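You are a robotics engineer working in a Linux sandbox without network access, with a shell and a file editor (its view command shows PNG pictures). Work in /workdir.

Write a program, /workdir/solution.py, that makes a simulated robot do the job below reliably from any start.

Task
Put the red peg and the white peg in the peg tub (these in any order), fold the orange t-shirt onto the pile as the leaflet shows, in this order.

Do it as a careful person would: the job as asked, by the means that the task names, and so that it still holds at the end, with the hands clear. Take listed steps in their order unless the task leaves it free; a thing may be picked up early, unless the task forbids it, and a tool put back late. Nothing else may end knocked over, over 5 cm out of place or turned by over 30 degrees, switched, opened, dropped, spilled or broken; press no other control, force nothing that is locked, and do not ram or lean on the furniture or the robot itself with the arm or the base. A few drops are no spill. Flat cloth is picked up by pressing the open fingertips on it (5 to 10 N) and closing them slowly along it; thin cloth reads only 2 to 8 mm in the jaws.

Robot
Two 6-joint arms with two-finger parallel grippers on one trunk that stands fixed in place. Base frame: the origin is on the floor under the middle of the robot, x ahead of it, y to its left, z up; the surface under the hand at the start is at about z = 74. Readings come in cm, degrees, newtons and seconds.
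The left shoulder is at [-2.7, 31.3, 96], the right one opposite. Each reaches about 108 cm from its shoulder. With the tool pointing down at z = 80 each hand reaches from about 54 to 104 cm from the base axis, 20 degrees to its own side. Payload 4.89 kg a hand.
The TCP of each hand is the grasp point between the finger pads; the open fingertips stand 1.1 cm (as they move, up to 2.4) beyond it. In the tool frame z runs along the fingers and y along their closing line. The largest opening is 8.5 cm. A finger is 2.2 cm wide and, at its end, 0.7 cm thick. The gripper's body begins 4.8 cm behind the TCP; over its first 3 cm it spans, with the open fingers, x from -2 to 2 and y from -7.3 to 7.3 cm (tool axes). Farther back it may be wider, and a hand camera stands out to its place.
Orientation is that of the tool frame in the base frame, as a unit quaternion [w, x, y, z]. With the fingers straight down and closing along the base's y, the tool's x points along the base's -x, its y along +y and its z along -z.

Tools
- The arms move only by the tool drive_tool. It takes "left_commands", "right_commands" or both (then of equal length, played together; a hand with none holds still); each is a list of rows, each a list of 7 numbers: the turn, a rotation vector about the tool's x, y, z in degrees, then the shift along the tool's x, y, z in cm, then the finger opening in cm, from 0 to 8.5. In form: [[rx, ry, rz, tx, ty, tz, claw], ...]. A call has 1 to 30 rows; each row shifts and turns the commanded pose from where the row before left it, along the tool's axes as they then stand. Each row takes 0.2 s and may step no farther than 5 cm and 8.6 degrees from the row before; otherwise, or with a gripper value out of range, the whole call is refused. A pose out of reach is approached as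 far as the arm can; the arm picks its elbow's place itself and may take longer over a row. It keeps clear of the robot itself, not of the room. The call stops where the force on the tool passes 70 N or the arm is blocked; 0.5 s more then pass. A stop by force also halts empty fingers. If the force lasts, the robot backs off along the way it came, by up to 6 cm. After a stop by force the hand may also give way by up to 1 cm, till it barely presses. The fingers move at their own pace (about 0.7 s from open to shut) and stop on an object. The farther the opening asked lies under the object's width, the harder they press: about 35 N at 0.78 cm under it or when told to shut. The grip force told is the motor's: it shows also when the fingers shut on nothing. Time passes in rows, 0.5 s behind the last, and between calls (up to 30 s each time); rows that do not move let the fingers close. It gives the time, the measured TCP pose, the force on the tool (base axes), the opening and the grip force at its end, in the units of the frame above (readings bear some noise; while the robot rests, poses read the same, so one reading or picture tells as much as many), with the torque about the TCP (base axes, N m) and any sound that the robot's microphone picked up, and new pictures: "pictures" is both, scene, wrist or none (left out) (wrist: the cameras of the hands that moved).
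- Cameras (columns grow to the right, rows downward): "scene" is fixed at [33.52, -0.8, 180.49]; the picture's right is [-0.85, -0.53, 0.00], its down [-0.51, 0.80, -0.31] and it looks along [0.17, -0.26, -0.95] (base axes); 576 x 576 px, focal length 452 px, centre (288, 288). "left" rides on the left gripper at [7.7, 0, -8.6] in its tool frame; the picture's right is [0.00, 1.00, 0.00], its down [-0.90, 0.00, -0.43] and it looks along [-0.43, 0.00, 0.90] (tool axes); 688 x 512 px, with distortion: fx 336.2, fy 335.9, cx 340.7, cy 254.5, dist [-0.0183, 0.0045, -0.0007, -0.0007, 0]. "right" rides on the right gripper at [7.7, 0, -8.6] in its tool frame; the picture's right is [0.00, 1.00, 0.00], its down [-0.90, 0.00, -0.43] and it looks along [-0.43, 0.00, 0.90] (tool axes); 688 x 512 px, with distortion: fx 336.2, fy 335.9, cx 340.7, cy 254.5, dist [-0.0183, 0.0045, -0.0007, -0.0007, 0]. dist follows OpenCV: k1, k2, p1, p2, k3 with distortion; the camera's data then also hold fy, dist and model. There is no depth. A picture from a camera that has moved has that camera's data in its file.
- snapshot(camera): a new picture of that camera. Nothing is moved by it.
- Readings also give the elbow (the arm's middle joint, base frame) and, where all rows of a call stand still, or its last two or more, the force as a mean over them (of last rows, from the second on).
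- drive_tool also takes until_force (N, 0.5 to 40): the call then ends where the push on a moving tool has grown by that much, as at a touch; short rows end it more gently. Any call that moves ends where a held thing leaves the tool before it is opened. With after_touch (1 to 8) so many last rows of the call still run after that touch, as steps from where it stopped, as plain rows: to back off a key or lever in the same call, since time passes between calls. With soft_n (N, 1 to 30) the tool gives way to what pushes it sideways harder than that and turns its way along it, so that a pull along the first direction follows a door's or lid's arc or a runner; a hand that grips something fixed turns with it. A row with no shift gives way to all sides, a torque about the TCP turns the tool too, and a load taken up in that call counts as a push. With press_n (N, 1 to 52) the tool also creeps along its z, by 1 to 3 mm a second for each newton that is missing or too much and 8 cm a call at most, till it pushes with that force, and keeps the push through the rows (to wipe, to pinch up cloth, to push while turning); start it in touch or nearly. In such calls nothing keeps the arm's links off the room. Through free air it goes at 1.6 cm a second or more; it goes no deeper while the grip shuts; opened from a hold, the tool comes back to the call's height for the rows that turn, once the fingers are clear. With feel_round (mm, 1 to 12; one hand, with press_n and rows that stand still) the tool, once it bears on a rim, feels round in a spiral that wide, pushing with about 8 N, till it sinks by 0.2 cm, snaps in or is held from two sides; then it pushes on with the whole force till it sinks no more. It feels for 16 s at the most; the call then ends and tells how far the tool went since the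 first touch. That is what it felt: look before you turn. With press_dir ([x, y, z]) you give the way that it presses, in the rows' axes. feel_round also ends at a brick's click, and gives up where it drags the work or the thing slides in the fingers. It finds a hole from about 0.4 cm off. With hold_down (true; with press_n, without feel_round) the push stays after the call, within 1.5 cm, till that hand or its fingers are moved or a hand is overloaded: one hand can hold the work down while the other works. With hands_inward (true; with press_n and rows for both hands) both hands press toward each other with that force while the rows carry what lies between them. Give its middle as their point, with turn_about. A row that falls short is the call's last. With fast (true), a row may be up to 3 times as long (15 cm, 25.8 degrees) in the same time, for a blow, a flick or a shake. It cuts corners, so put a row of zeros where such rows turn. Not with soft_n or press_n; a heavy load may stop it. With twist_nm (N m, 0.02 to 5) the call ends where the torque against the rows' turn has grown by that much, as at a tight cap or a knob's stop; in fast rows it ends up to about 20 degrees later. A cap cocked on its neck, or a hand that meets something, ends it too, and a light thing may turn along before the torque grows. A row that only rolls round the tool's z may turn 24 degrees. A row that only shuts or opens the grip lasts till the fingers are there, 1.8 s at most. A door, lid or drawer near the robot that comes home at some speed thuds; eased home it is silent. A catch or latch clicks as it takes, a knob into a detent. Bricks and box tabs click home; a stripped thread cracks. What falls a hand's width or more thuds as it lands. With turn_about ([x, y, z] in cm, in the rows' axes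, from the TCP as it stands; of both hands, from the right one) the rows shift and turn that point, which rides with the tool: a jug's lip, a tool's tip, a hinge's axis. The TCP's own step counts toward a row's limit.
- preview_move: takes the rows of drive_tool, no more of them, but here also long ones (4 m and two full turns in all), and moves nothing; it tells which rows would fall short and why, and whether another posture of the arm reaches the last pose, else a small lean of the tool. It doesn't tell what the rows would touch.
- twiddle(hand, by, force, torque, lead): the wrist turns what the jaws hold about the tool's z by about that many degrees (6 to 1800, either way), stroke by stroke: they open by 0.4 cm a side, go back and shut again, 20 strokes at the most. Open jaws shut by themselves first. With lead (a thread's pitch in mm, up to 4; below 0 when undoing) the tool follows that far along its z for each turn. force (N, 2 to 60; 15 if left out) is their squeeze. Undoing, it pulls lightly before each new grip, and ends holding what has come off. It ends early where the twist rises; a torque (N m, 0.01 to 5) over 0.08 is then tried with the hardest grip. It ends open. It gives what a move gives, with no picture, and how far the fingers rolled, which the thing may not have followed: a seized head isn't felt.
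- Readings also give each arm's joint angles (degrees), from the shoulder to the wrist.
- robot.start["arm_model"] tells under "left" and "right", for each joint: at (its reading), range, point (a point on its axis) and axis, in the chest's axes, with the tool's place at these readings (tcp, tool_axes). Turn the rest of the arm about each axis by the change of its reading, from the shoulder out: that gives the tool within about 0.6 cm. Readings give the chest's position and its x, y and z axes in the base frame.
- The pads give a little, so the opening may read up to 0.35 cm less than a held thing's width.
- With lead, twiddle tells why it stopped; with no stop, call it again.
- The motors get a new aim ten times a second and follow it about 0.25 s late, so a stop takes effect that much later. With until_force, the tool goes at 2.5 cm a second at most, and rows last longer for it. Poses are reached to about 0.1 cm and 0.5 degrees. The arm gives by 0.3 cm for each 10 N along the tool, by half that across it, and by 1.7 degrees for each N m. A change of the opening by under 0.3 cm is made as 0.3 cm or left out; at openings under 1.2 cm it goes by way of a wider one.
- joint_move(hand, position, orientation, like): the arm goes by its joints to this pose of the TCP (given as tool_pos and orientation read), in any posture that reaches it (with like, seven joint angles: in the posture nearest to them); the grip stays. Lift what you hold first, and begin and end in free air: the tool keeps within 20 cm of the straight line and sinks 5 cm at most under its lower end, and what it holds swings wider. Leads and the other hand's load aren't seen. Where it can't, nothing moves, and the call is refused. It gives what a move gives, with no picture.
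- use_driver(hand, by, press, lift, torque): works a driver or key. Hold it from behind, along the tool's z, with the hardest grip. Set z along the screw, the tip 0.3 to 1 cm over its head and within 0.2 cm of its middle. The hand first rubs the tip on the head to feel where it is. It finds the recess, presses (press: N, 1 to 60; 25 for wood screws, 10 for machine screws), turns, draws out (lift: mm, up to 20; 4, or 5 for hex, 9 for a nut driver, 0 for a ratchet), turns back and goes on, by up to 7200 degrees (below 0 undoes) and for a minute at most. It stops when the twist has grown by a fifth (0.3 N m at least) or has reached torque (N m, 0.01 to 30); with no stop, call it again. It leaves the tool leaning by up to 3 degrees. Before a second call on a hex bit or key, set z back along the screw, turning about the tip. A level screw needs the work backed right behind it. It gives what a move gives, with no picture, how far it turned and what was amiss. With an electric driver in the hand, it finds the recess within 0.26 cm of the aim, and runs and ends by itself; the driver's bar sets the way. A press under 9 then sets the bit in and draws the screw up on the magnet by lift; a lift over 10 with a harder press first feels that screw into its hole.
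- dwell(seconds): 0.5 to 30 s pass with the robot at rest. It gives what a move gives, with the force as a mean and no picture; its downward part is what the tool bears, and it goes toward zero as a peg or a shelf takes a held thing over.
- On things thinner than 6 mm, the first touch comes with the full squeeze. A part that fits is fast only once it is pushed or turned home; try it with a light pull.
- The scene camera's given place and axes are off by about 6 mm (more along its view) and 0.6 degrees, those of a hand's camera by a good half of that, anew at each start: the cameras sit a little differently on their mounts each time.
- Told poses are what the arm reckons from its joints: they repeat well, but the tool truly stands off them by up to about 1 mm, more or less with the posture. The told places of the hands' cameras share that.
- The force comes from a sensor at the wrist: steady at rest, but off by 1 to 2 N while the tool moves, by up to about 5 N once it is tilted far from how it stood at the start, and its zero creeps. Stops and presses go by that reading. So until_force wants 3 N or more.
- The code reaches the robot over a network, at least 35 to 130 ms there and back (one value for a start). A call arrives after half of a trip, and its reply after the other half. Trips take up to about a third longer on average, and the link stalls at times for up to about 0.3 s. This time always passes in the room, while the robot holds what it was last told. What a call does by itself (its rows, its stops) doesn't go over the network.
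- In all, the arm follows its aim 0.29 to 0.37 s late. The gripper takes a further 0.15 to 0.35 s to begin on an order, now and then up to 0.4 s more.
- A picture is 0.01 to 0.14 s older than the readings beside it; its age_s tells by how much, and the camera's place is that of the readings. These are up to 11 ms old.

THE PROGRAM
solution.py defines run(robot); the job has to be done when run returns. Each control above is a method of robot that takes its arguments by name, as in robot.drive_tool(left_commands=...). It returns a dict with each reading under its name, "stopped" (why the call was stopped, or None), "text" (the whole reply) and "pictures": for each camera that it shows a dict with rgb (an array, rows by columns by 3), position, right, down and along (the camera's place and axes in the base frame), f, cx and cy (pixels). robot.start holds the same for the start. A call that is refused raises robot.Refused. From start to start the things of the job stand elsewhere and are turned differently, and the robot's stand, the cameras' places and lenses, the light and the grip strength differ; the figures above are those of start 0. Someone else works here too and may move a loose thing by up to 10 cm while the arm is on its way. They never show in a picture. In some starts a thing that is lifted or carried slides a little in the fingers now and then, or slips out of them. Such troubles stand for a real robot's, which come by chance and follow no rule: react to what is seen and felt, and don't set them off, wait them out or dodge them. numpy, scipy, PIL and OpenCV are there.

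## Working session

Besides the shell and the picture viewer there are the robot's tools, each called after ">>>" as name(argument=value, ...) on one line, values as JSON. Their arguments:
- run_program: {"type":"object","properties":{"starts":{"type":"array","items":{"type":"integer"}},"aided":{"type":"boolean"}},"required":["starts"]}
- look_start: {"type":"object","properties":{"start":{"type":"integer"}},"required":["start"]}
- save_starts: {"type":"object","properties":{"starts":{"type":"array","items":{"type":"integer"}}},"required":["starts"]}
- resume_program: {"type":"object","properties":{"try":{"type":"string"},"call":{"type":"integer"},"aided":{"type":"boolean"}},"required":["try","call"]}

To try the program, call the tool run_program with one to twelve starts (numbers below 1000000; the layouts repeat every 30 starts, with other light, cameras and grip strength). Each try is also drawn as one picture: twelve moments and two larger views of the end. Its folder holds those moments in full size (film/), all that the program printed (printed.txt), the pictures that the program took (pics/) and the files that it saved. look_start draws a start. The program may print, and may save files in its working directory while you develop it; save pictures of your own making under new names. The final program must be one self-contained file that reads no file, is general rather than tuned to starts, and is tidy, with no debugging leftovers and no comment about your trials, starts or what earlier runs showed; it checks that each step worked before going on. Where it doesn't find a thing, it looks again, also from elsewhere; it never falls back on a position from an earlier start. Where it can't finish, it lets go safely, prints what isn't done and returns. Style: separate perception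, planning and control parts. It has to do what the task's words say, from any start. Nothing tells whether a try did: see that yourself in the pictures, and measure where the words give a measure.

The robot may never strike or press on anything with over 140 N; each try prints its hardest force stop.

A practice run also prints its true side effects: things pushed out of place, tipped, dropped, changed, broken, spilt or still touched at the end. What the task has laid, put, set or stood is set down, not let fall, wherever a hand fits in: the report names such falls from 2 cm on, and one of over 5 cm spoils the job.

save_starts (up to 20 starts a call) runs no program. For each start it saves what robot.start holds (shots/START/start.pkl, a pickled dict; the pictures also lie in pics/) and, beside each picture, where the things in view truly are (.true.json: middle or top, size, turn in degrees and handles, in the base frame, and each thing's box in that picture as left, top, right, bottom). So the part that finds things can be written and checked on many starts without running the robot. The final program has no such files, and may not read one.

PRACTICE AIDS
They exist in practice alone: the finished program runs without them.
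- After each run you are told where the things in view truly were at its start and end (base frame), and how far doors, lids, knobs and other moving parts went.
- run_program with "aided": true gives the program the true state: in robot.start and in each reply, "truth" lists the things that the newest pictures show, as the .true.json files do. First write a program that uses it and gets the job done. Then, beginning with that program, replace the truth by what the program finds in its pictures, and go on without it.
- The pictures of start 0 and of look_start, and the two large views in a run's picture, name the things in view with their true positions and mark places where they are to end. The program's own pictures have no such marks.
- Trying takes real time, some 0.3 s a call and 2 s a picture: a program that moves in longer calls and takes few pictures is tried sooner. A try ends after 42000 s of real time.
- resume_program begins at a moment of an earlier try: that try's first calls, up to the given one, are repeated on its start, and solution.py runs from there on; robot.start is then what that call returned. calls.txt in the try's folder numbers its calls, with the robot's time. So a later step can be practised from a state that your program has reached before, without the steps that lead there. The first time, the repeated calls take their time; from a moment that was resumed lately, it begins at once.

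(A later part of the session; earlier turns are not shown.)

```bash
cd /workdir; cat src/30_routes.py src/35_moves.py
```

```text
# ---------------------------------------------------------------- planning: routes for the arms

TRAVEL_HEIGHT = 20.0
PITCHES = np.arange(-52, 53, 4.0)
# Leans, outward from the shoulder and across: a moderate one any way, a strong one only outward.
LEANS = np.array([(i + j / 2, j * 0.866) for i, j in product(range(-7, 8), repeat=2)]) * 11.0
LEANS = LEANS[np.linalg.norm(LEANS, axis=1) < np.where(LEANS[:, 0] > 1.7 * np.abs(LEANS[:, 1]), 73, 51)]

Stage = namedtuple('Stage', 'spots cost centres radii steady')
Choice = namedtuple('Choice', 'cost yaw skew keys')
# Where a thing is to be looked for: a disc round a frame's origin, at some height.
Place = namedtuple('Place', 'frame radius height')


@dataclass
class Key:
    """A place that the fingertips pass, turned by so much since the hold; as the cloth is flipped over
    (from 0 to 1), so is the hold's skew. The planner picks the lean: any ('free'), one about the
    closing line ('level') or the wished one ('fixed'). It keeps the nearer to the wish the keener the key is,
    and changes it the less the steadier the key is."""
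    point: np.ndarray
    height: float
    turn: float = 0.0
    flip: float = 0.0
    wish: np.ndarray = (0.0, 0.0)
    mode: str = 'free'
    steady: float = 1.0
    fast: bool = False
    keen: float = 1.0


@dataclass
class Hold:
    """A place where a hand takes hold, the heading along which it closes, and by how much that may be skewed.
    With a tilt, the finger on the side of that heading stands lower than the other; with a scoop,
    that finger makes all the way as they close. A pinch presses with the force and should read the least width;
    one that sweeps should leave no cloth behind that finger."""
    point: np.ndarray
    height: float
    closing: float
    opening: float
    slack: float = 45.0
    tilt: float = 0.0
    scoop: bool = False
    hover: float = 6.0
    force: float = 7.0
    least: float = 0.08
    sweeps: bool = False

    def key(self, above, steady):
        return Key(self.point, self.height + above, wish=-self.tilt * towards(self.closing), mode='level', steady=steady,
                   keen=5 if self.sweeps and not above else 1)


@dataclass
class Move:
    """One way to do a step: a hold for each hand, the named legs that follow (name: hand: keys),
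    where it leaves the thing, how much less it is liked than the best way, and the mark that it aims at."""
    holds: dict
    legs: dict
    result: Place
    penalty: float = 0.0
    mark: Frame = None


@dataclass
class Plan:
    """A move with the spots of each hand for each leg, beginning with 'travel' and 'down'."""
    move: Move
    legs: dict
    cost: float


class Router:
    """Finds yaws and leans that keep both arms in reach, a gap apart and clear of the boxes.
    A hand with nothing to do rests so far outward."""

    def __init__(self, arms, boxes, gap, outward):
        self.arms, self.boxes, self.gap, self.outward = arms, boxes, gap, outward

    def options(self, hand, key, yaw):
        """The spots that serve a key, with their costs and spheres."""
        arm, wish, across = self.arms[hand], np.asarray(key.wish, float), towards(yaw + 90)
        leans = {'fixed': wish[None], 'level': PITCHES[:, None] * towards(yaw) + wish @ across * across,
                 'free': LEANS @ Frame(0, arm.bearing(key.point)).axes}[key.mode]
        spots = np.column_stack([np.tile([*key.point, key.height, yaw], (len(leans), 1)), leans])
        cost, centres, radii = arm.posture(spots, FAST_SPAN if key.fast else EASY_SPAN)
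        cost += key.keen * (np.linalg.norm(leans - wish, axis=1) / 30) ** 2
        bulk, reach = centres[:, :-FINGER_SPHERES], radii[:-FINGER_SPHERES]
        hits = bulk[:, :, 2] < reach + 1.0
        for box in self.boxes:
            hits |= np.hypot(box.distance(bulk[:, :, :2]), np.maximum(0, bulk[:, :, 2] - box.height)) < reach + 0.7
        fine = np.isfinite(cost) & ~hits.any(1)
        return Stage(spots[fine], cost[fine], centres[fine], radii, key.steady)

    @staticmethod
    def change(before, after):
        leans = (Frame(0, stage.spots[0, 3]).local(stage.spots[:, 4:]) for stage in (before, after))
        return after.steady * (cdist(*leans) / 20) ** 2

    def alone(self, stages):
        """The least cost of one arm's way if the other arm weren't there."""
        if any(len(stage.spots) == 0 for stage in stages):
            return np.inf
        cost = stages[0].cost
        for before, after in zip(stages, stages[1:]):
            cost = (cost[:, None] + self.change(before, after)).min(0) + after.cost
        return cost.min()

    def crowding(self, left, right):
        """What each pair of the two arms' spots costs by their nearness."""
        (p, p_squared), (q, q_squared) = ((np.float32(c), np.float32((c * c).sum(-1))) for c in
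                                          (left.centres.transpose(1, 0, 2), right.centres.transpose(1, 0, 2)))
        gap = np.full((len(left.spots), len(right.spots)), np.inf, np.float32)
        for centres, squared, radius in zip(p, p_squared, np.float32(left.radii)):
            apart = np.sqrt(np.abs(squared[:, None] + q_squared[:, None] - 2 * centres @ q.transpose(0, 2, 1)))
            gap = np.minimum(gap, (apart - np.float32(right.radii)[:, None, None]).min(0) - radius)
        return np.where(gap < self.gap, np.inf, (np.maximum(0, self.gap + 3 - gap) / 2) ** 2)

    def together(self, left, right, bound):
        """The cheapest ways of both arms through their stages, if under the bound: the cost and each arm's spots."""
        cost, trail = np.zeros((1, 1)), []
        for k in range(1, len(left)):
            by_left = cost.T[None] + self.change(left[k - 1], left[k]).T[:, None]
            by_right = by_left.min(2)[:, None] + self.change(right[k - 1], right[k]).T[None]
            trail.append((by_left.argmin(2), by_right.argmin(2)))
            cost = by_right.min(2) + left[k].cost[:, None] + right[k].cost + self.crowding(left[k], right[k])
            if not cost.min() < bound:
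                return np.inf, None
        i, j = np.unravel_index(cost.argmin(), cost.shape)
        spots = []
        for k in range(len(left) - 1, 0, -1):
            spots.append((left[k].spots[i], right[k].spots[j]))
            from_left, from_right = trail[k - 1]
            j = from_right[i, j]
            i = from_left[i, j]
        return cost.min(), dict(zip(HANDS, np.array(spots[::-1]).transpose(1, 0, 2)))

    def untwist(self, tips, sense):
        """Places that take two hands round each other, from tips till each is on its own side."""
        line = tips[0, :2] - tips[1, :2]
        twist = wrap(heading(line) - self.arms['left'].ahead - 90)
        if abs(twist) > 150 and twist * sense < 0:
            twist += 360 * sense
        count = int(max(0, abs(twist) - 45) / 18 + 0.99)
        middle, height = tips[:, :2].mean(0), np.maximum(tips[:, 2], TRAVEL_HEIGHT)
        places = [np.column_stack([tips[:, :2], height])] if count or (tips[:, 2] < 13).any() else []
        for k in range(1, count + 1):
            half = towards(heading(line) - np.sign(twist) * 18 * k) * max(np.linalg.norm(line) / 2, min(13, 7 + 1.5 * k))
            places.append(np.column_stack([[middle + half, middle - half], height]))
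        return places

    def way(self, start, goal, sense):
        """Places of both hands' fingertips between start and goal."""
        first, last = self.untwist(start, sense), self.untwist(goal, sense)[::-1]
        p, q = ([start] + first)[-1], (last + [goal])[0]
        count = max(2, int(np.linalg.norm(q - p, axis=1).max() / 14) + 1)
        between = [p + (q - p) * k / count for k in range(1, count)]
        for place in between:
            place[:, 2] = np.maximum(place[:, 2], TRAVEL_HEIGHT)
        return np.array(first + between + last)

    def ranked(self, hand, start, way, choices):
        """The five best of one arm's choices, each with its least cost, its own cost and its stages."""
        first = choices[0].keys[0]
        gone = np.cumsum(np.linalg.norm(np.diff([start[:3], *way, [*first.point, first.height]], axis=0), axis=1) + 3)
        found = []
        for cost, yaw, skew, keys in choices:
            work = [self.options(hand, key, yaw + key.turn - 2 * skew * key.flip) for key in keys]
            if np.isfinite(self.alone(work)):
                yaws = start[3] + (yaw - start[3]) * gone / gone[-1]
                stages = [Stage(start[None], np.zeros(1), None, None, 1.0)]
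                stages += [self.options(hand, Key(tip[:2], tip[2], steady=0.5), y) for tip, y in zip(way, yaws)]
                found.append((cost + self.alone(stages + work), cost, stages + work))
        return sorted((entry for entry in found if np.isfinite(entry[0])), key=lambda entry: entry[0])[:5]

    def solve(self, start, choices, names, bound=np.inf):
        """The cost and the spots for each leg; names tells to which leg each of the choices' keys belongs."""
        best = (bound, None)
        here = np.array([start[hand][:3] for hand in HANDS])
        goal = np.array([[*choices[hand][0].keys[0].point, choices[hand][0].keys[0].height] for hand in HANDS])
        for way in {way.tobytes(): way for way in (self.way(here, goal, sense) for sense in (1, -1))}.values():
            ranked = [self.ranked(hand, start[hand], way[:, k], choices[hand]) for k, hand in enumerate(HANDS)]
            for left, right in sorted(product(*ranked), key=lambda pair: pair[0][0] + pair[1][0])[:10]:
                if left[0] + right[0] > best[0] - 1:
                    break
                cost, spots = self.together(left[2], right[2], best[0] - left[1] - right[1])
                if cost + left[1] + right[1] < best[0]:
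                    labels = np.array(['travel'] * len(way) + names)
                    best = (cost + left[1] + right[1],
                            {name: {hand: spots[hand][labels == name] for hand in HANDS} for name in dict.fromkeys(labels)})
        return best

    @staticmethod
    def staying(spot, count=1):
        return [Choice(0.0, spot[3], 0.0, [Key(spot[:2], spot[2], wish=spot[4:], mode='fixed', steady=0.5)] * count)]

    def travel(self, start, goals):
        """The legs that take the empty hands to goals, and a hand without one to rest; None if there are none."""
        choices = {hand: self.staying(goals.get(hand, self.arms[hand].rest(self.outward))) for hand in HANDS}
        return self.solve(start, choices, ['travel'])[1]

    @staticmethod
    def refined(move):
        """The legs with keys put into their long stretches, but for those that go at a set pace."""
        last = {hand: hold.key(0, 1) for hand, hold in move.holds.items()}
        legs = {}
        for name, leg in move.legs.items():
            legs[name] = {hand: [] for hand in leg}
            for keys in zip(*leg.values()):
                length = max(np.hypot(np.linalg.norm(key.point - last[hand].point), key.height - last[hand].height)
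                             + abs(key.turn - last[hand].turn) / 8 for hand, key in zip(leg, keys))
                count = 1 if keys[0].fast or keys[0].steady >= 30 else int(length / 12) + 1
                for hand, key in zip(leg, keys):
                    lines = {field: np.linspace(getattr(last[hand], field), getattr(key, field), count + 1)
                             for field in ('point', 'height', 'turn', 'flip', 'wish')}
                    legs[name][hand] += [replace(key, **{field: line[k] for field, line in lines.items()})
                                         for k in range(1, count + 1)]
                    last[hand] = key
        return legs

    def plan(self, start, move, bound=np.inf):
        """A plan for the move that costs less than the bound, or None."""
        legs = self.refined(move)
        names = ['travel', 'down'] + [name for name, leg in legs.items() for _ in next(iter(leg.values()))]
        choices = {hand: self.staying(arm.rest(self.outward), len(names)) for hand, arm in self.arms.items()}
        for hand, hold in move.holds.items():
            keys = [hold.key(hold.hover, 0.5), hold.key(0, 30)] + [key for leg in legs.values() for key in leg[hand]]
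            bearing, choices[hand] = self.arms[hand].bearing(hold.point), []
            for skew, quarter in product(np.unique(np.linspace(-hold.slack, hold.slack, 7)), (90, -90)):
                roll = wrap(hold.closing + quarter + skew - bearing)
                cost = (5 * skew / max(hold.slack, 30)) ** 2 + (roll / 130) ** 2
                choices[hand].append(Choice(cost, bearing + roll, skew, keys))
        cost, spots = self.solve(start, choices, names, bound - move.penalty)
        if spots is None:
            return None
        for name in spots.keys() - {'travel'}:
            spots[name] = {hand: spots[name][hand] for hand in move.holds}
        return Plan(move, spots, cost + move.penalty)

    def best_plan(self, start, moves):
        """The best plan for any of the moves, or None. A move is skipped once an easy plan for a better one is found."""
        best = None
        for move in sorted(moves, key=lambda move: move.penalty):
            if best is None or best.cost > move.penalty + 8:
                best = self.plan(start, move, best.cost if best else np.inf) or best
        return best

    def viewpoints(self, hands, centre, radius, height):
        """Hands and spots from which the hand's camera sees a disc over its fingers, the steepest first."""
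        for lean, hand in product((-10, 0, 8, 16, 24, 32, 40), hands):
            yaw = self.arms[hand].bearing(centre)
            spot = np.array([0, 0, 0, yaw, *(lean * towards(yaw))])
            tcp, turn = tool_poses(spot)
            slant = np.radians(lean + 10.5)
            away = max(24, radius * (2.5 * np.cos(slant) + np.sin(slant)))
            camera = np.append(centre - away * np.sin(slant) * towards(yaw), height + away * np.cos(slant))
            spot[:3] = camera - turn[0] @ HAND_CAMERA - tcp[0]
            spot[2] = max(spot[2], 14)
            if self.arms[hand].posture(spot)[0][0] < 1:
                yield hand, spot


# ---------------------------------------------------------------- planning: the moves of the job
# Each function yields the ways to do one step. A hold on cloth leaves the point under its inner finger
# between the fingertips, so that is the point which a fold takes to its mirror image.

PEG_CARRY = 7.5
SLEEVE_SPAN, HEM_SPAN = 41.0, 28.0
# The hands' way in a swing, from their farthest place, with heights: a short one, and one with a backswing.
SHORT_SWING = [(-26, 46), (-13, 41), (0, 37), (0, 47), (0, 36), (0, 22), (-3, 10)]
LONG_SWING = [(0, 44), (-12, 41), (-24, 41), (-24, 48), (-12, 41), (0, 36), (0, 45), (0, 33), (0, 19), (-3, 9)]
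LEAST_FLAP, MOST_BULGE = 4.0, 1.7
# Half the distance between the hands that carry the folded shirt, and how far inside its open end they hold it.
CARRY_SIDE, CARRY_INSET = 6.1, 5.5
# The folded shirt: a frame in its middle that heads for its open end, the left and the right tip of its collar
< truncated lines 279-307 >
...st axis; path: places along it, with heights."""
    return {hand: [Key(line.outer([along, SIDE[hand] * span / 2]), height, turn, **how) for along, height in path]
            for hand in HANDS}


def inner_point(hold):
    return hold.point - hold.opening / 2 * towards(hold.closing)


def clear_of(things, hold):
    """The hold, moved inward till its outer finger keeps off the things."""
    way = towards(hold.closing)
    for back in np.arange(0, 4, 0.25):
        if all(thing.distance(hold.point + (hold.opening / 2 + 0.7 - back) * way) > 2 for thing in things):
            break
    return replace(hold, point=hold.point - back * way)


def sleeve_holds(points):
    ends = sleeve_ends(points)
    across = heading(ends[0] - ends[1])
    grips = [end + 2.7 * unit(points[np.linalg.norm(points - end, axis=1) < 4].mean(0) - end) for end in ends]
    return {hand: Hold(grip, 1.0, across + 90, 4.0, slack=90, hover=13) for hand, grip in zip(HANDS, grips)}, across


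def sleeve_moves(points, middle):
    """Lifts the heap by the sleeves that stick out of it, spreads them and lays it with the hem nearest."""
    holds, across = sleeve_holds(points)
    turn = wrap(90 - across)
    for end, aside in ((24, 0), (20, 0), (20, 2), (17, 2)):
        line = Frame(np.array([0, middle - aside]), 0)
        lift = abreast(line, 34, [(end - 14, 38)], turn)
        for hand, hold in holds.items():
            lift[hand].insert(0, Key(hold.point + 2 * SIDE[hand] * towards(across), 14))
        lay = abreast(line, SLEEVE_SPAN, [(4, 36), (5.5, 29), (0.75 * end + 1.5, 14.5)], turn)
        for hand, keys in abreast(line, SLEEVE_SPAN - 2 * aside, [(end, 1.5)], turn).items():
            lay[hand] += keys
        spread = abreast(line, SLEEVE_SPAN + 4, [(end - 14, 38)], turn, steady=30)
        yield Move(holds, {'lift': lift, 'spread': spread, 'lay': lay}, Place(line.moved([end - 6, 0]), 26, 0.8),
                   24 - end + 2 * aside)


def fetch_moves(points, middle):
    """Drags the heap by one sleeve to where both hands reach it well."""
    holds, _ = sleeve_holds(points)
    goal = np.array([13, middle - 3])
    for hand in HANDS:
        hold = holds['right']
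        keys = [Key(hold.point, 5), Key(hold.point + goal - points.mean(0), 5),
                Key(hold.point + goal - points.mean(0), 1.5)]
        yield Move({hand: hold}, {'lay': {hand: keys}}, Place(Frame(goal, 0), 20, 0.8))


def hem_moves(points, middle, hem):
    """Lifts the shirt by the corners of its hem, swings it out and draws it back flat, with the hem at a = hem."""
    corners = [extreme(points, (-1, 0.7 * SIDE[hand])) for hand in HANDS]
    edge = Frame(0, heading(corners[0] - corners[1]) - 90)
    holds = {hand: Hold(np.maximum(corner + edge.outer([0.9, -1.4 * SIDE[hand]]), [1.8, -np.inf]), 0.7,
                        edge.angle + 180, 2.2) for hand, corner in zip(HANDS, corners)}
    line, turn = Frame(np.array([0, middle]), 0), -wrap(edge.angle)
    for far, path, penalty in ((25, SHORT_SWING, 0), (23, SHORT_SWING, 5), (20, LONG_SWING, 8), (18, LONG_SWING, 18),
                               (16, LONG_SWING, 40)):
        ahead = line.moved([far, 0])
        lift = abreast(line, HEM_SPAN, [(12, 44)], turn)
        for hand, hold in holds.items():
            lift[hand].insert(0, Key(hold.point + edge.outer([5, 0]), 14))
        legs = {'lift': lift, 'back': abreast(ahead, HEM_SPAN, path[:1], turn),
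                'swing': abreast(ahead, HEM_SPAN, path[1:], turn, steady=100, fast=True),
                'lay': abreast(line, HEM_SPAN, [((far - 3 + hem) / 2, 5), (hem + 1, 1.2)], turn)}
        yield Move(holds, legs, Place(line.moved([hem + 20, 0]), 28, 0.4), penalty)


def flap_keys(crease, start, goal, high, end, pull=0.0):
    """Keys that take a held point over a crease, given as a frame on it that heads the way of the fold.
    With a pull, the cloth is first dragged so far the other way, and the crease with it."""
    start, goal = start - [pull, 0], goal - [pull, 0]
    lean = -25 * towards(crease.angle)
    keys = []
    if pull:
        keys += [Key(crease.outer(start + [pull + 1.5, 0]), 5, wish=-lean / 3, steady=2),
                 Key(crease.outer(start + [0.69 * high - 1 - V.get('more', 2.4) * (abs(wrap(crease.angle)) > 45), 0]), 1.25 * high, steady=2)]
    for angle in np.radians([50, 90, 130, 180][bool(pull):]):
        part = (1 - np.cos(angle)) / 2
        keys.append(Key(crease.outer(start + part * (goal - start)), 0.8 + part * (end - 0.8) + high * np.sin(angle),
                        0, part, -lean * np.cos(angle), steady=2))
    return keys


def wiped(keys, way, lower=0.0):
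    """For each hand, the key at which the opened fingers have stroked the end of the cloth flat."""
    ends = {hand: keys[hand][-1] for hand in keys}
    return {hand: [replace(end, point=end.point + way, height=end.height - lower, steady=30)] for hand, end in ends.items()}


def flap_places(shirt, side, half_width):
    """Where a flap that still lies out can be taken: lists of places at the sleeve and at the hem, the best first."""
    tip = extreme(shirt.points[shirt.points[:, 0] > 20], (0, side))[0]
    hem = np.clip(extreme(shirt.points, (-1, 0.7 * side))[0], 0, 4) + 2.2
    stations = {'sleeve': [tip - back for back in V.get('places', (0, 3, 6, 10)) if tip - back > 18], 'hem': [hem]}
    places = {part: [np.array([along, side * edge]) for along, edge in zip(alongs, shirt.edge(side, alongs))
                     if edge > half_width + LEAST_FLAP] for part, alongs in stations.items()}
    return {part: group for part, group in places.items() if group}


def side_moves(shirt, side, half_width, body, things, pull, alone=True):
    """Folds one side and its sleeve in; body is half the width of the flat shirt. A hand alone does one part."""
    groups = flap_places(shirt, side, half_width)
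    crease = Frame(shirt.frame.outer([0, side * half_width]), shirt.frame.angle - 90 * side)
    choices = [(list(groups), 0)]
    if len(groups) > 1 and alone:
        choices += [([V.get('first', 'sleeve')], 60), (['hem'], 200)]
    for (parts, penalty), order in product(choices, (HANDS, HANDS[::-1])):
        drawn = pull if len(parts) > 1 else 0
        for places in product(*(enumerate(groups[part]) for part in parts)):
            holds, keys = {}, {}
            for hand, part, (_, place) in zip(order, parts, places):
                hold = Hold(shirt.frame.outer(place - [0, 0.8 * side]), 0.7, crease.angle + 180, 3.4, tilt=5)
                holds[hand] = clear_of(things, hold)
                start = crease.local(inner_point(holds[hand]))
                flat = start if part == 'sleeve' else crease.local(shirt.frame.outer([2.2, side * (body - 2.5)]))
                goal = flat * [-1, 1] + [-0.4 if len(parts) > 1 else V.get('over', (1.0, 0.6))[part == 'hem'], 0]
                keys[hand] = flap_keys(crease, start, goal, max(6 if drawn else 2.5, -0.62 * start[0]),
                                       2.0 if part == 'sleeve' else 1.6, drawn)
            yield Move(holds, {'lay': keys, 'wipe': wiped(keys, 3 * towards(crease.angle))},
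                       Place(shirt.middle.moved(-drawn * towards(crease.angle)), 27, 0.5),
                       penalty + 12 * sum(rank for rank, _ in places))


def bulge(shirt, side, half_width):
    """Where a folded side stands out most beyond its crease, and by how much."""
    stations = np.arange(1, shirt.length - 4)
    over = np.convolve(np.nan_to_num(shirt.edge(side, stations) - half_width), np.ones(5) / 5, 'valid')
    return float(np.average(stations[2:-2], weights=np.exp(8 * (over - over.max())))), float(over.max())


def tuck_moves(shirt, side, half_width):
    """Draws the top layer of a flap inward where its crease bulges."""
    along, over = bulge(shirt, side, half_width)
    way = towards(shirt.frame.angle - 90 * side)
    hold = Hold(shirt.frame.outer([along, side * (half_width + over - 2.0)]), 1.2, heading(-way), 2.6, slack=30)
    travel = (over - 1.0) / 0.55 + 1.0
    keys = [Key(hold.point + travel / 2 * way, 2.4, steady=10), Key(hold.point + travel * way, 1.4, steady=10)]
    for hand in HANDS:
        yield Move({hand: hold}, {'lay': {hand: keys}, 'wipe': wiped({hand: keys}, 2 * way)}, Place(shirt.middle, 27, 0.5))


def hem_hold(shirt, side):
    """A hold at a corner of the folded hem. The outer finger stands on the table, if there is room for it."""
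    corner, closing = shirt.frame.outer(shirt.corner(side) - [0, 2.0 * side]), shirt.frame.angle + 180
    if corner[0] < 1.6:
        return Hold(np.maximum(corner + [0.8, 0], [0.3, -np.inf]), 1.0, closing, 3.4, 30, 5, True, least=0.27)
    return Hold(np.maximum(corner + [1.1, 0], [2.8, -np.inf]), 1.0, closing, 3.8, 30, 13, True, force=9, least=0.27)


def hem_up_moves(shirt, goal):
    """Folds the hem up to just short of the collar and draws the fold to a = goal."""
    length = shirt.length / 2 + V.get('short', 1.0)
    crease = Frame(shirt.frame.outer([shirt.length - length, 0]), shirt.frame.angle)
    wanted, way = max(0.0, crease.origin[0] - goal), towards(crease.angle)
    holds = {hand: hem_hold(shirt, SIDE[hand]) for hand in HANDS}
    starts = {hand: crease.local(inner_point(hold)) for hand, hold in holds.items()}
    for pull in (wanted, 0.85 * wanted, 0.7 * wanted, 0):
        keys = {hand: flap_keys(crease, start, start * [-1, 1] - [0.1, 0], 9 + 0.35 * min(pull, 18), 2.0, pull)
                for hand, start in starts.items()}
        yield Move(holds, {'raise': {hand: keys[hand][:-2] for hand in HANDS},
                           'lay': {hand: keys[hand][-2:] for hand in HANDS}, 'wipe': wiped(keys, 3.5 * way, 0.5)},
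                   Place(crease.moved((length / 2 - pull) * way), 18, 1.2), 2 * (wanted - pull),
                   mark=crease.moved((length - pull) * way))


def carry_keys(start, end, hang, floors, station, twist, flip):
    """Keys for a hand that holds so far from the fold, at a station across it; start and end are frames on the fold."""
    def key(frame, along, across, height, lean, turn, flipped):
        return Key(frame.outer([along, across]), height, turn, flip * flipped, -lean * towards(frame.angle), steady=6)

    top, over, count = max(*floors, 1.0) + hang + 3, start.outer([0.45 * hang, 0]), int(abs(twist) / 20) + 1
    keys = [key(start, along, station, height, lean, 0, flipped) for along, height, lean, flipped in
            ((hang, floors[0] + 3, 10, 0), (0.6 * hang, floors[0] + 0.8 * hang, 0, 0.3), (0.45 * hang, top, 0, 0.5))]
    for part in np.arange(1, count + 1) / count:
        middle = Frame(over + part * (end.origin - over), start.angle + part * twist)
        keys.append(key(middle, 0, station, top, 0, part * twist, 0.5))
    return keys + [key(end, along, -station if flip else station, floors[1] + height, lean, twist, flipped)
                   for along, height, lean, flipped in
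                   ((0.3, hang + 0.3, 0, 0.5), (3.7, hang - 1.7, 0, 0.5), (0.55 * hang, 0.62 * hang, 8, 0.6),
                    (0.85 * hang, 0.3 * hang + 0.7, 15, 0.8), (hang, 1.7, 20, 1))]


def carry_moves(packet, goal):
    """Lifts the folded shirt by its open end, turns it as it hangs and lays it as the goal lies:
    onward, or else back over its fold, which turns it over."""
    flip, hang = packet.face_up != goal.face_up, packet.tips[:, 0].min() - V.get('inset', CARRY_INSET)
    start = Frame(packet.frame.outer([-packet.length / 2, 0]), packet.frame.angle)
    end = Frame(goal.frame.outer([-packet.length / 2 + (-0.8 if flip else 1.0), 0]), goal.frame.angle)
    least = wrap(end.angle - start.angle + 180 * flip)
    twists = [least] + [least - 360 * np.sign(least)] * int(abs(least) > 140)
    styles = V.get('styles', ((16, 0, 0), (12, 0, 15), (12, 30, 30), (8, 30, 50))) if packet.floor == 0 else ((6, 0, 0), (6, 30, 20))
    for (tilt, slack, penalty), tips, twist in product(styles, (packet.tips, packet.tips[::-1]), twists):
        holds, keys = {}, {}
        for hand, (tip, station) in zip(HANDS, tips):
            opening = min(8.4, tip + 1.1 - hang)
            height = packet.floor + 0.3 + (opening / 2 + 0.7) * np.sin(np.radians(tilt))
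            holds[hand] = Hold(start.outer([hang + opening / 2, station]), height, start.angle, opening, slack, tilt, True,
                               force=V.get('force', 12), least=0.3, sweeps=True)
            keys[hand] = carry_keys(start, end, hang, (packet.floor, goal.floor), station, twist, flip)
        yield Move(holds, {'carry': {hand: keys[hand][:-5] for hand in HANDS},
                           'lay': {hand: keys[hand][-5:] for hand in HANDS},
                           'wipe': wiped(keys, 5.5 * towards(end.angle), -V.get('wipeup', 0.3))},
                   Place(goal.frame, 18, goal.floor + 1.3), penalty)


def halfway_places(packet, arms, things, face_up):
    """Places on the table for the folded shirt, turned about a quarter to either side, the easiest to reach first."""
    half = np.array([packet.length / 2, 10])
    rim = np.array([(x, y) for x in (-1, 0, 1, 1.45) for y in (-1, 0, 1)]) * half
    found = []
    for sense, twist in product((1, -1), V.get('twists', (75, 90, 105))):
        angle = arms['left'].ahead + sense * twist + 180 * (face_up != packet.face_up)
        options = []
        for middle in product(np.arange(12., 31, 2), np.arange(10., 41, 2)):
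            frame = Frame(np.array(middle), angle)
            points = frame.outer(rim)
            if points[:, 0].min() > 2 and all(thing.distance(points).min() > 3 for thing in things):
                reach = np.array([arm.distance(point) for arm in arms.values() for point in points[[0, 2, 6, 8]]])
                effort = np.sum(np.maximum(0, reach - 80) ** 2) + np.sum(np.maximum(0, 52 - reach) ** 2)
                options.append((effort + 0.05 * np.sum((frame.origin - packet.frame.origin) ** 2), frame))
        found += sorted(options, key=lambda option: option[0])[:1]
    return [packet._replace(frame=frame, face_up=face_up) for _, frame in sorted(found, key=lambda option: option[0])]


def misfit(packet, pile):
    """How far a corner of the packet would move at most in being squared on the pile."""
    corners = np.array([[1, 1], [1, -1], [-1, -1], [-1, 1]]) * pile.half
    return float(np.linalg.norm(packet.middle.outer(corners) - pile.frame.outer(corners), axis=1).max())


def faults(packet, pile):
    """In what the packet on the pile isn't neat."""
    points = pile.frame.local(packet.frame.outer(packet.points))
    low, high = points.min(0), points.max(0)
    checks = {'its size is not that of the pile': np.abs(high - low - 2 * pile.half).max() > 2.5,
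              'its edges are off those of the pile': np.abs([low + pile.half, high - pile.half]).max() > 2.5,
              'it is not square': len(points) * PIXEL ** 2 < 0.8 * np.prod(high - low)}
    return [fault for fault, found in checks.items() if found]
```

```bash
cd /workdir; sed -n 14,48p src/35_moves.py; cat src/40_control.py; cat dev/instr.py dev/mk.sh dev/var.py
```

```text
CARRY_SIDE, CARRY_INSET = 6.1, 5.5
# The folded shirt: a frame in its middle that heads for its open end, the left and the right tip of its collar
# as seen from the middle of the fold, the height of what it lies on, and whether its print is up.
Packet = namedtuple('Packet', 'frame length tips floor face_up')


def finger_room(hold, points):
    """How near some points come to the open fingertips of a hold."""
    local = np.abs(Frame(hold.point, hold.closing).local(points))
    return float(np.max(np.abs(local - [hold.opening / 2 + 0.45, 0]) - [0.45, FINGER_HALF_WIDTH], axis=1).min())


def peg_moves(peg, floor, others, tub, slot):
    """Takes a peg, with the fingers clear of the other pegs, to one side of the tub (slot: 1 or -1) and lowers it."""
    outline = np.linspace(PEG_OUTLINE, np.roll(PEG_OUTLINE, 1, 0), 8).reshape(-1, 2)
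    place = tub.frame.outer([0, 1.5 * slot])
    for station, opening in product((0, 1, -1, 2), (4.2, 3.2)):
        hold = Hold(peg.outer([station, 0]), floor + 0.25, peg.angle + 90, opening, slack=0, hover=7)
        room = min([0.7] + [finger_room(hold, other.outer(outline)) for other in others])
        for hand, skew, tilt in product(HANDS, (0, 25, -25), (0, 14)):
            turn = wrap(tub.frame.angle + skew - peg.angle, 180)
            goal = place + station * towards(peg.angle + turn)
            keys = [Key(point, height, by, wish=(tilt, 0), mode='level', steady=steady) for point, height, by, steady in
                    ((hold.point, PEG_CARRY, 0, 25), (goal, PEG_CARRY, turn, 25), (goal, 1.2, turn, 30))]
            yield Move({hand: hold}, {'carry': {hand: keys[:2]}, 'lower': {hand: keys[2:]}},
                       Place(Frame(place, 0), 5, TUB_FLOOR),
                       (abs(skew) + tilt) / 4 + 4 * abs(station) + 5 * (4.2 - opening) + 50 * (0.7 - room))


def abreast(line, span, path, turn, **how):
    """Keys for both hands, a span apart across a frame's first axis; path: places along it, with heights."""
    return {hand: [Key(line.outer([along, SIDE[hand] * span / 2]), height, turn, **how) for along, height in path]
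            for hand in HANDS}




# ---------------------------------------------------------------- control: the hands


class Hands:
    """Drives the arms through spots and takes pictures, in the work frame."""

    def __init__(self, robot):
        self.robot = robot
        self.reading = robot.start
        self.frame = Frame(np.zeros(2), 0.0)
        self.yaw = dict.fromkeys(HANDS, 0.0)
        self.opening = {hand: min(8.5, robot.start[hand + '_width']) for hand in HANDS}

    def set_frame(self, frame):
        self.yaw = {hand: yaw + self.frame.angle - frame.angle for hand, yaw in self.yaw.items()}
        self.frame = frame

    def pose(self, hand):
        w, x, y, z = self.reading[hand + '_orientation']
        turn = Rotation.from_euler('z', -self.frame.angle, degrees=True) * Rotation.from_quat([x, y, z, w])
        return self.frame.place(self.reading[hand + '_tool_pos']), turn.as_matrix()

    def spots(self, hands=HANDS):
        return {hand: spot_of(*self.pose(hand), self.yaw[hand]) for hand in hands}

    def width(self, hand):
        return self.reading[hand + '_width']

    def steps(self, tracks, step, turn):
        """The tracks cut into steps that fit a row, the same number for each hand."""
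        last, cut = self.spots(tracks), {hand: [] for hand in tracks}
        for goals in zip(*tracks.values()):
            for count in range(1, 200):
                lines = [np.linspace(last[hand], goal, count + 1) for hand, goal in zip(tracks, goals)]
                if all(np.linalg.norm(np.diff(p, axis=0), axis=1).max() <= step
                       and Rotation.from_matrix(t[:-1].transpose(0, 2, 1) @ t[1:]).magnitude().max() <= np.radians(turn)
                       for p, t in map(tool_poses, lines)):
                    break
            for hand, line in zip(tracks, lines):
                cut[hand] += list(line[1:])
                last[hand] = line[-1]
        return cut

    def rows(self, hand, spots, opening):
        position, turn = self.pose(hand)
        rows = []
        for p, t in zip(*tool_poses(np.array(spots))):
            spin = Rotation.from_matrix(turn.T @ t).as_rotvec(degrees=True)
            rows.append([*map(float, spin), *map(float, turn.T @ (p - position)), float(opening)])
            position, turn = p, t
        return rows

    def can_follow(self, legs):
        """Whether the robot's own preview finds the legs in reach."""
        tracks = {hand: [spot] for hand, spot in self.spots().items()}
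        for leg in legs.values():
            count = len(next(iter(leg.values())))
            for hand, track in tracks.items():
                track += list(leg[hand]) if hand in leg else track[-1:] * count
        chosen = np.unique(np.linspace(len(tracks['left']) - 1, 1, 30).round().astype(int))
        rows = {hand + '_commands': self.rows(hand, np.array(track)[chosen], self.opening[hand])
                for hand, track in tracks.items()}
        try:
            text = self.robot.preview_move(**rows)['text']
        except self.robot.Refused:
            return True
        shortfalls = re.findall(r'short by ([\d.]+) cm and ([\d.]+) degrees', text)
        return all(float(cm) < 0.8 and float(degrees) < 4 for cm, degrees in shortfalls)

    def drive(self, rows, **how):
        try:
            self.reading = self.robot.drive_tool(**{hand + '_commands': rows[hand] for hand in rows}, **how)
        except self.robot.Refused as refusal:
            raise Trouble(f'a move was refused: {refusal}') from None
        for hand in rows:
            self.opening[hand] = rows[hand][-1][6]
        return self.reading['stopped']

    def follow(self, tracks, opening=None, step=4.9, rest=0, **how):
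        """Goes through the spots. Tells whether it ended on a touch that was asked for."""
        cut = self.steps(tracks, *((14.9, 25.5) if how.get('fast') else (step, 8.5)))
        rows = {}
        for hand, spots in cut.items():
            spots += spots[-1:] * rest
            rows[hand] = self.rows(hand, spots, (opening or {}).get(hand, self.opening[hand]))
        count = len(next(iter(rows.values())))
        for first in range(0, count, 30):
            stopped = self.drive({hand: rows[hand][first:first + 30] for hand in rows}, **how)
            for hand, spots in cut.items():
                near = spots[(first + min(count, first + 30)) // 2 if stopped else min(count, first + 30) - 1]
                self.yaw[hand] = spot_of(*self.pose(hand), near[3])[3]
            if stopped and 'until_force' in how and 'as much as was asked' in stopped:
                return True
            if stopped:
                raise Trouble(f'a move was stopped: {stopped}')
        for hand, spot in self.spots(cut).items():
            if np.linalg.norm((spot - cut[hand][-1])[:3]) > 2.0:
                raise Trouble(f'the {hand} hand fell short')
        return False

    def grip(self, openings):
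        """Rows that only move the fingers; openings: hand: one opening for each row."""
        if self.drive({hand: [[0.0] * 6 + [float(w)] for w in openings[hand]] for hand in openings}):
            raise Trouble(f'the grip was stopped: {self.reading["stopped"]}')

    def pinch(self, holds, harder):
        """Presses the open fingertips on the cloth and closes them slowly along it; the tool follows a little later."""
        widest = max(hold.opening for hold in holds.values())
        still, count = int(3 + 0.9 * widest), max(4, int(widest / 0.75))
        shut = np.clip((np.arange(still + count + 2) + 1 - still) / count, 0, 1)
        shares = np.diff(np.interp(np.arange(len(shut) + 1) - 1.75, np.arange(len(shut)), shut))
        rows = {}
        for hand, hold in holds.items():
            turn = self.pose(hand)[1]
            closing = towards(hold.closing + wrap(heading(turn[:, 1]) - hold.closing, 180))
            sink = np.sin(np.radians(hold.tilt)) + 0.06 * hold.sweeps
            way = -turn.T @ np.append(hold.scoop * closing, sink) * hold.opening / 2
            rows[hand] = [[0.0] * 3 + list(map(float, way * share)) + [float(hold.opening * (1 - part))]
                          for share, part in zip(shares, shut)]
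        if self.drive(rows, press_n=max(hold.force for hold in holds.values()) + harder):
            raise Trouble(f'the pinch was stopped: {self.reading["stopped"]}')

    def let_go(self, hands, opening, rise):
        self.grip({hand: [opening] * 2 for hand in hands})
        self.follow({hand: [spot + [0, 0, rise, 0, 0, 0]] for hand, spot in self.spots(hands).items()})

    def retrace(self, legs):
        """Goes back to where the legs begin, from the spot of theirs that is nearest."""
        tracks = {hand: np.concatenate([leg[hand] for leg in legs]) for hand in legs[0]}
        off = sum(np.linalg.norm(tracks[hand][:, :3] - spot[:3], axis=1) for hand, spot in self.spots(tracks).items())
        self.follow({hand: track[max(0, off.argmin() - 1)::-1] for hand, track in tracks.items()}, step=3.5)

    def picture(self, camera):
        """A new picture, with its camera's place and axes in the work frame."""
        picture = dict(self.robot.snapshot(camera=camera)['pictures'][camera])
        picture.update({axis: self.frame.direction(picture[axis]) for axis in ('right', 'down', 'along')},
                       position=self.frame.place(picture['position']), on_hand=camera in HANDS)
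        return picture


# ---- dev only
import time, pickle, traceback
LOG=open('log.txt','w'); T0=time.time()
def print(*a):
    LOG.write(' '.join(str(x) for x in a)+'\n'); LOG.flush()
def r1(x): return np.round(np.array(x,float),1).tolist()
_drive=Hands.drive
def drive(s,rows,**how):
    st=_drive(s,rows,**how); S=s.spots(rows)
    print(f"  t={s.reading['time']:.1f} real={time.time()-T0:.0f} n={len(next(iter(rows.values())))} {how or ''} {'STOP '+str(st) if st else ''}",*[f"{h[0]}:{r1(S[h])} w={s.width(h)} F={s.reading[h+'_wrist_force']}" for h in rows])
    if 'short' in s.reading.get('text',''): print('   TEXT',s.reading['text'][:400])
    return st
Hands.drive=drive
NPIC=[0]; TRUTH={}; TAG=['survey']; V={}
SHORT={'stowing the pegs':'peg','spreading the sleeves':'s1','laying the shirt flat':'s2','folding a side in':'s3','folding the hem up':'s4','turning the shirt over':'s5','tucking a side in':'s3t','squaring the shirt':'s6'}
def picture(s,camera,name=''):
    r=s.robot.snapshot(camera=camera); p=dict(r['pictures'][camera])
    p.update({axis:s.frame.direction(p[axis]) for axis in ('right','down','along')},position=s.frame.place(p['position']),on_hand=camera in HANDS)
    tr={}
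    for o in r.get('truth') or []:
        d={k:(s.frame.place(v) if k in('centre','neck','top') else [s.frame.place(c) for c in v] if k.endswith('corners') else v-s.frame.angle if k=='yaw' else v) for k,v in o.items()}
        n=o['name']
        if 'centre' not in o: n+=' top'
        elif n.startswith('folded'): n='pile' if o['centre'][2]>76 else 'pile0'
        tr[n]=d
    TRUTH.update(tr); NPIC[0]+=1; name=SHORT.get(TAG[0],TAG[0])+name; print('   picture',NPIC[0],name,camera)
    if 'orange t-shirt' in tr and name[0]=='s' and name!='survey': print('   truth',name,{k:(r1(v) if k!='lies_open' else v) for k,v in tr['orange t-shirt'].items() if k not in('name','box')})
    if not MOCK: pickle.dump(dict(p,truth=tr,frame=(s.frame.origin,s.frame.angle),time=r.get('time'),spots=s.spots()),open(f'p{NPIC[0]:03d}_{name}_{camera}.pkl','wb'))
    return p
Hands.picture=picture; MOCK=[]
def hook(cls,name):
    def deco(f):
        old=getattr(cls,name); setattr(cls,name,lambda s,*a,**k:f(old,s,*a,**k))
    return deco
@hook(Hands,'can_follow')
def _(old,s,legs):
    pm=s.robot.preview_move; said=[]
    class R:
        Refused=s.robot.Refused
        def preview_move(_,**k):
            try: r=pm(**k)
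            except R.Refused as e: print('   PREVIEW refused',e); raise
            if 'every row is in reach' not in r['text']: print('   PREVIEW',r['text'][:700])
            return r
    robot,s.robot=s.robot,R()
    try: return old(s,legs)
    finally: s.robot=robot
@hook(Router,'best_plan')
def _(old,s,start,moves):
    t=time.time(); p=old(s,start,moves)
    print('   plan',SHORT.get(TAG[0],TAG[0]),s.gap,*(('cost',round(p.cost,1),'pen',round(p.move.penalty,1),{h[0]:r1([*k.point,k.closing]) for h,k in p.move.holds.items()},'to',r1([*p.move.result.frame.origin,p.move.result.frame.angle])) if p else ('NONE',)),f'{time.time()-t:.1f}s'); LAST[0]=p or LAST[0]; return p
LAST=[None]
@hook(Job,'approach')
def _(old,s,moves):
    p=old(s,moves); LAST[0]=p
    if MOCK: MOCK[0].planned(p,s)
    return p
@hook(Hands,'pinch')
def _(old,s,hands,harder):
    if V.get('pics',1) and not MOCK:
        for h in hands: s.picture(h,'x0')
    ok=old(s,hands,harder)
    if V.get('pics',1) and not MOCK:
        for h in hands: s.picture(h,'x1')
    return ok
@hook(Hands,'let_go')
def _(old,s,hands,opening,rise):
    if V.get('pics',1) and not MOCK and TAG[0][:4]!='stow':
        for h in hands: s.picture(h,'x2')
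    old(s,hands,opening,rise)
    if MOCK: MOCK[0].done(LAST[0],s)
@hook(Hands,'follow')
def _(old,s,tracks,*a,**k):
    if not MOCK and LAST[0] and TAG[0][:4] in ('turn','squa') and tracks is LAST[0].legs.get('lay') and V.get('film',1):
        for c in ('scene',*list(tracks)[:1]): s.picture(c,'hang')
    r=old(s,tracks,*a,**k)
    if not MOCK and LAST[0] and tracks is LAST[0].legs.get('swing'): s.picture('scene','swing')
    return r
_lb=left_behind
def left_behind(*a):
    r=0 if MOCK else _lb(*a); print('   LEFT BEHIND',round(r,1)); return r
_cs=collar_shift
def collar_shift(pics,collar):
    r=None if MOCK else _cs(pics,collar); print('AIM',r1(collar.origin),r1(collar.angle),'shift',r is not None and r1(r)); return r
@hook(Job,'measure')
def _(old,s,*a,**k):
    o=old(s,*a,**k); r,l=extents(o.points,0,np.arange(2,o.length-1,4.))
    print('MEAS',SHORT.get(TAG[0],TAG[0]),r1(o.frame.origin),round(o.frame.angle,1),'len',r1(o.length),'\n     left',r1(l),'\n     right',r1(r)); return o
@hook(Job,'see_packet')
def _(old,s):
    k,o=old(s); P=s.boxes['pile']; st=np.arange(2,o.length-1,4.); W=s.place.frame
    print('MEAS',SHORT.get(TAG[0],TAG[0]),'up',k.face_up,'floor',k.floor,'at',r1(o.middle.origin),r1(o.frame.angle),'off goal',r1(W.local(o.middle.origin)),r1(wrap(o.frame.angle-W.angle)),'len',r1(o.length),'tips',r1(k.tips),*(['misfit',r1(misfit(o,P)),faults(o,P)] if k.floor else []),'\n     left',r1(o.edge(1,st)),'\n     right',r1(-o.edge(-1,st))); return k,o
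@hook(Job,'see_pile')
def _(old,s):
    p=old(s); print('PILE',r1(p.frame.origin),r1(p.frame.angle),r1(2*p.half),'true',*([r1(TRUTH['pile']['centre']),r1(wrap(TRUTH['pile']['yaw']+90,180))] if 'pile' in TRUTH else [])); return p
@hook(Job,'see_pegs')
def _(old,s,cs):
    r=old(s,cs)
    for c,(p,f) in r.items(): T=TRUTH.get(c+' peg'); print('PEG',c,r1(p.origin),r1(p.angle),f,'true',*([r1(T['centre']),r1(T['yaw'])] if T else []))
    return r
@hook(Job,'survey')
def _(old,s):
    old(s); k=min(LAY,key=lambda k:np.linalg.norm(s.hands.frame.outer(s.place.frame.origin)-LAY[k][3])+np.linalg.norm(s.hands.frame.outer(s.pile_place)-LAY[k][4]))
    V.update(VAR.get(k,{})); print('LAYOUT',k,V,'frame',r1(s.hands.frame.angle),'arms',[r1(a.base[:2]) for a in s.arms.values()])
_run=run
def run(robot):
    try: _run(robot)
    except Exception: print(traceback.format_exc())
    print('END')
@hook(Router,'plan')
def _(old,s,start,move,*a):
    p=old(s,start,move,*a)
    if V.get('verbose'): print('      try',SHORT.get(TAG[0],TAG[0]),round(move.penalty,1),{h[0]:r1([*k.point,k.closing]) for h,k in move.holds.items()},p and round(p.cost,1))
    return p
@hook(Router,'plan')
def _(old,s,start,move,*a):
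    p=old(s,start,move,*a)
    if V.get('why')==SHORT.get(TAG[0]) and p is None:
        legs=s.refined(move)
        for hand,hold in move.holds.items():
            keys=[hold.key(hold.hover,.5),hold.key(0,30)]+[k for l in legs.values() for k in l[hand]]
            for q in (90,-90):
                b=s.arms[hand].bearing(hold.point); y=b+wrap(hold.closing+q-b)
                print('        why',round(move.penalty,1),hand,round(y),[len(s.options(hand,k,y+k.turn).spots) for k in keys])
    return p
cd /workdir
python3 -c "
import pickle
L=pickle.load(open('dev/layouts.pkl','rb'))
print('LAY=',{k:(float(v['th']),round(float(v['a0']),1),round(float(v['b0']),1),v['T']['orange t-shirt']['centre'][:2],v['T']['pile']['centre'][:2],v['T']['pile']['yaw']) for k,v in L.items()})" > /tmp/lay.py
cat src/[1-5]*.py dev/instr.py /tmp/lay.py dev/var.py "$@" > ${OUT:-solution.py}
VAR={12:dict(two=1),17:dict(two=1,early=False),0:dict(two=1),20:dict(two=1,early=False),26:dict(two=1,early=False)}
```

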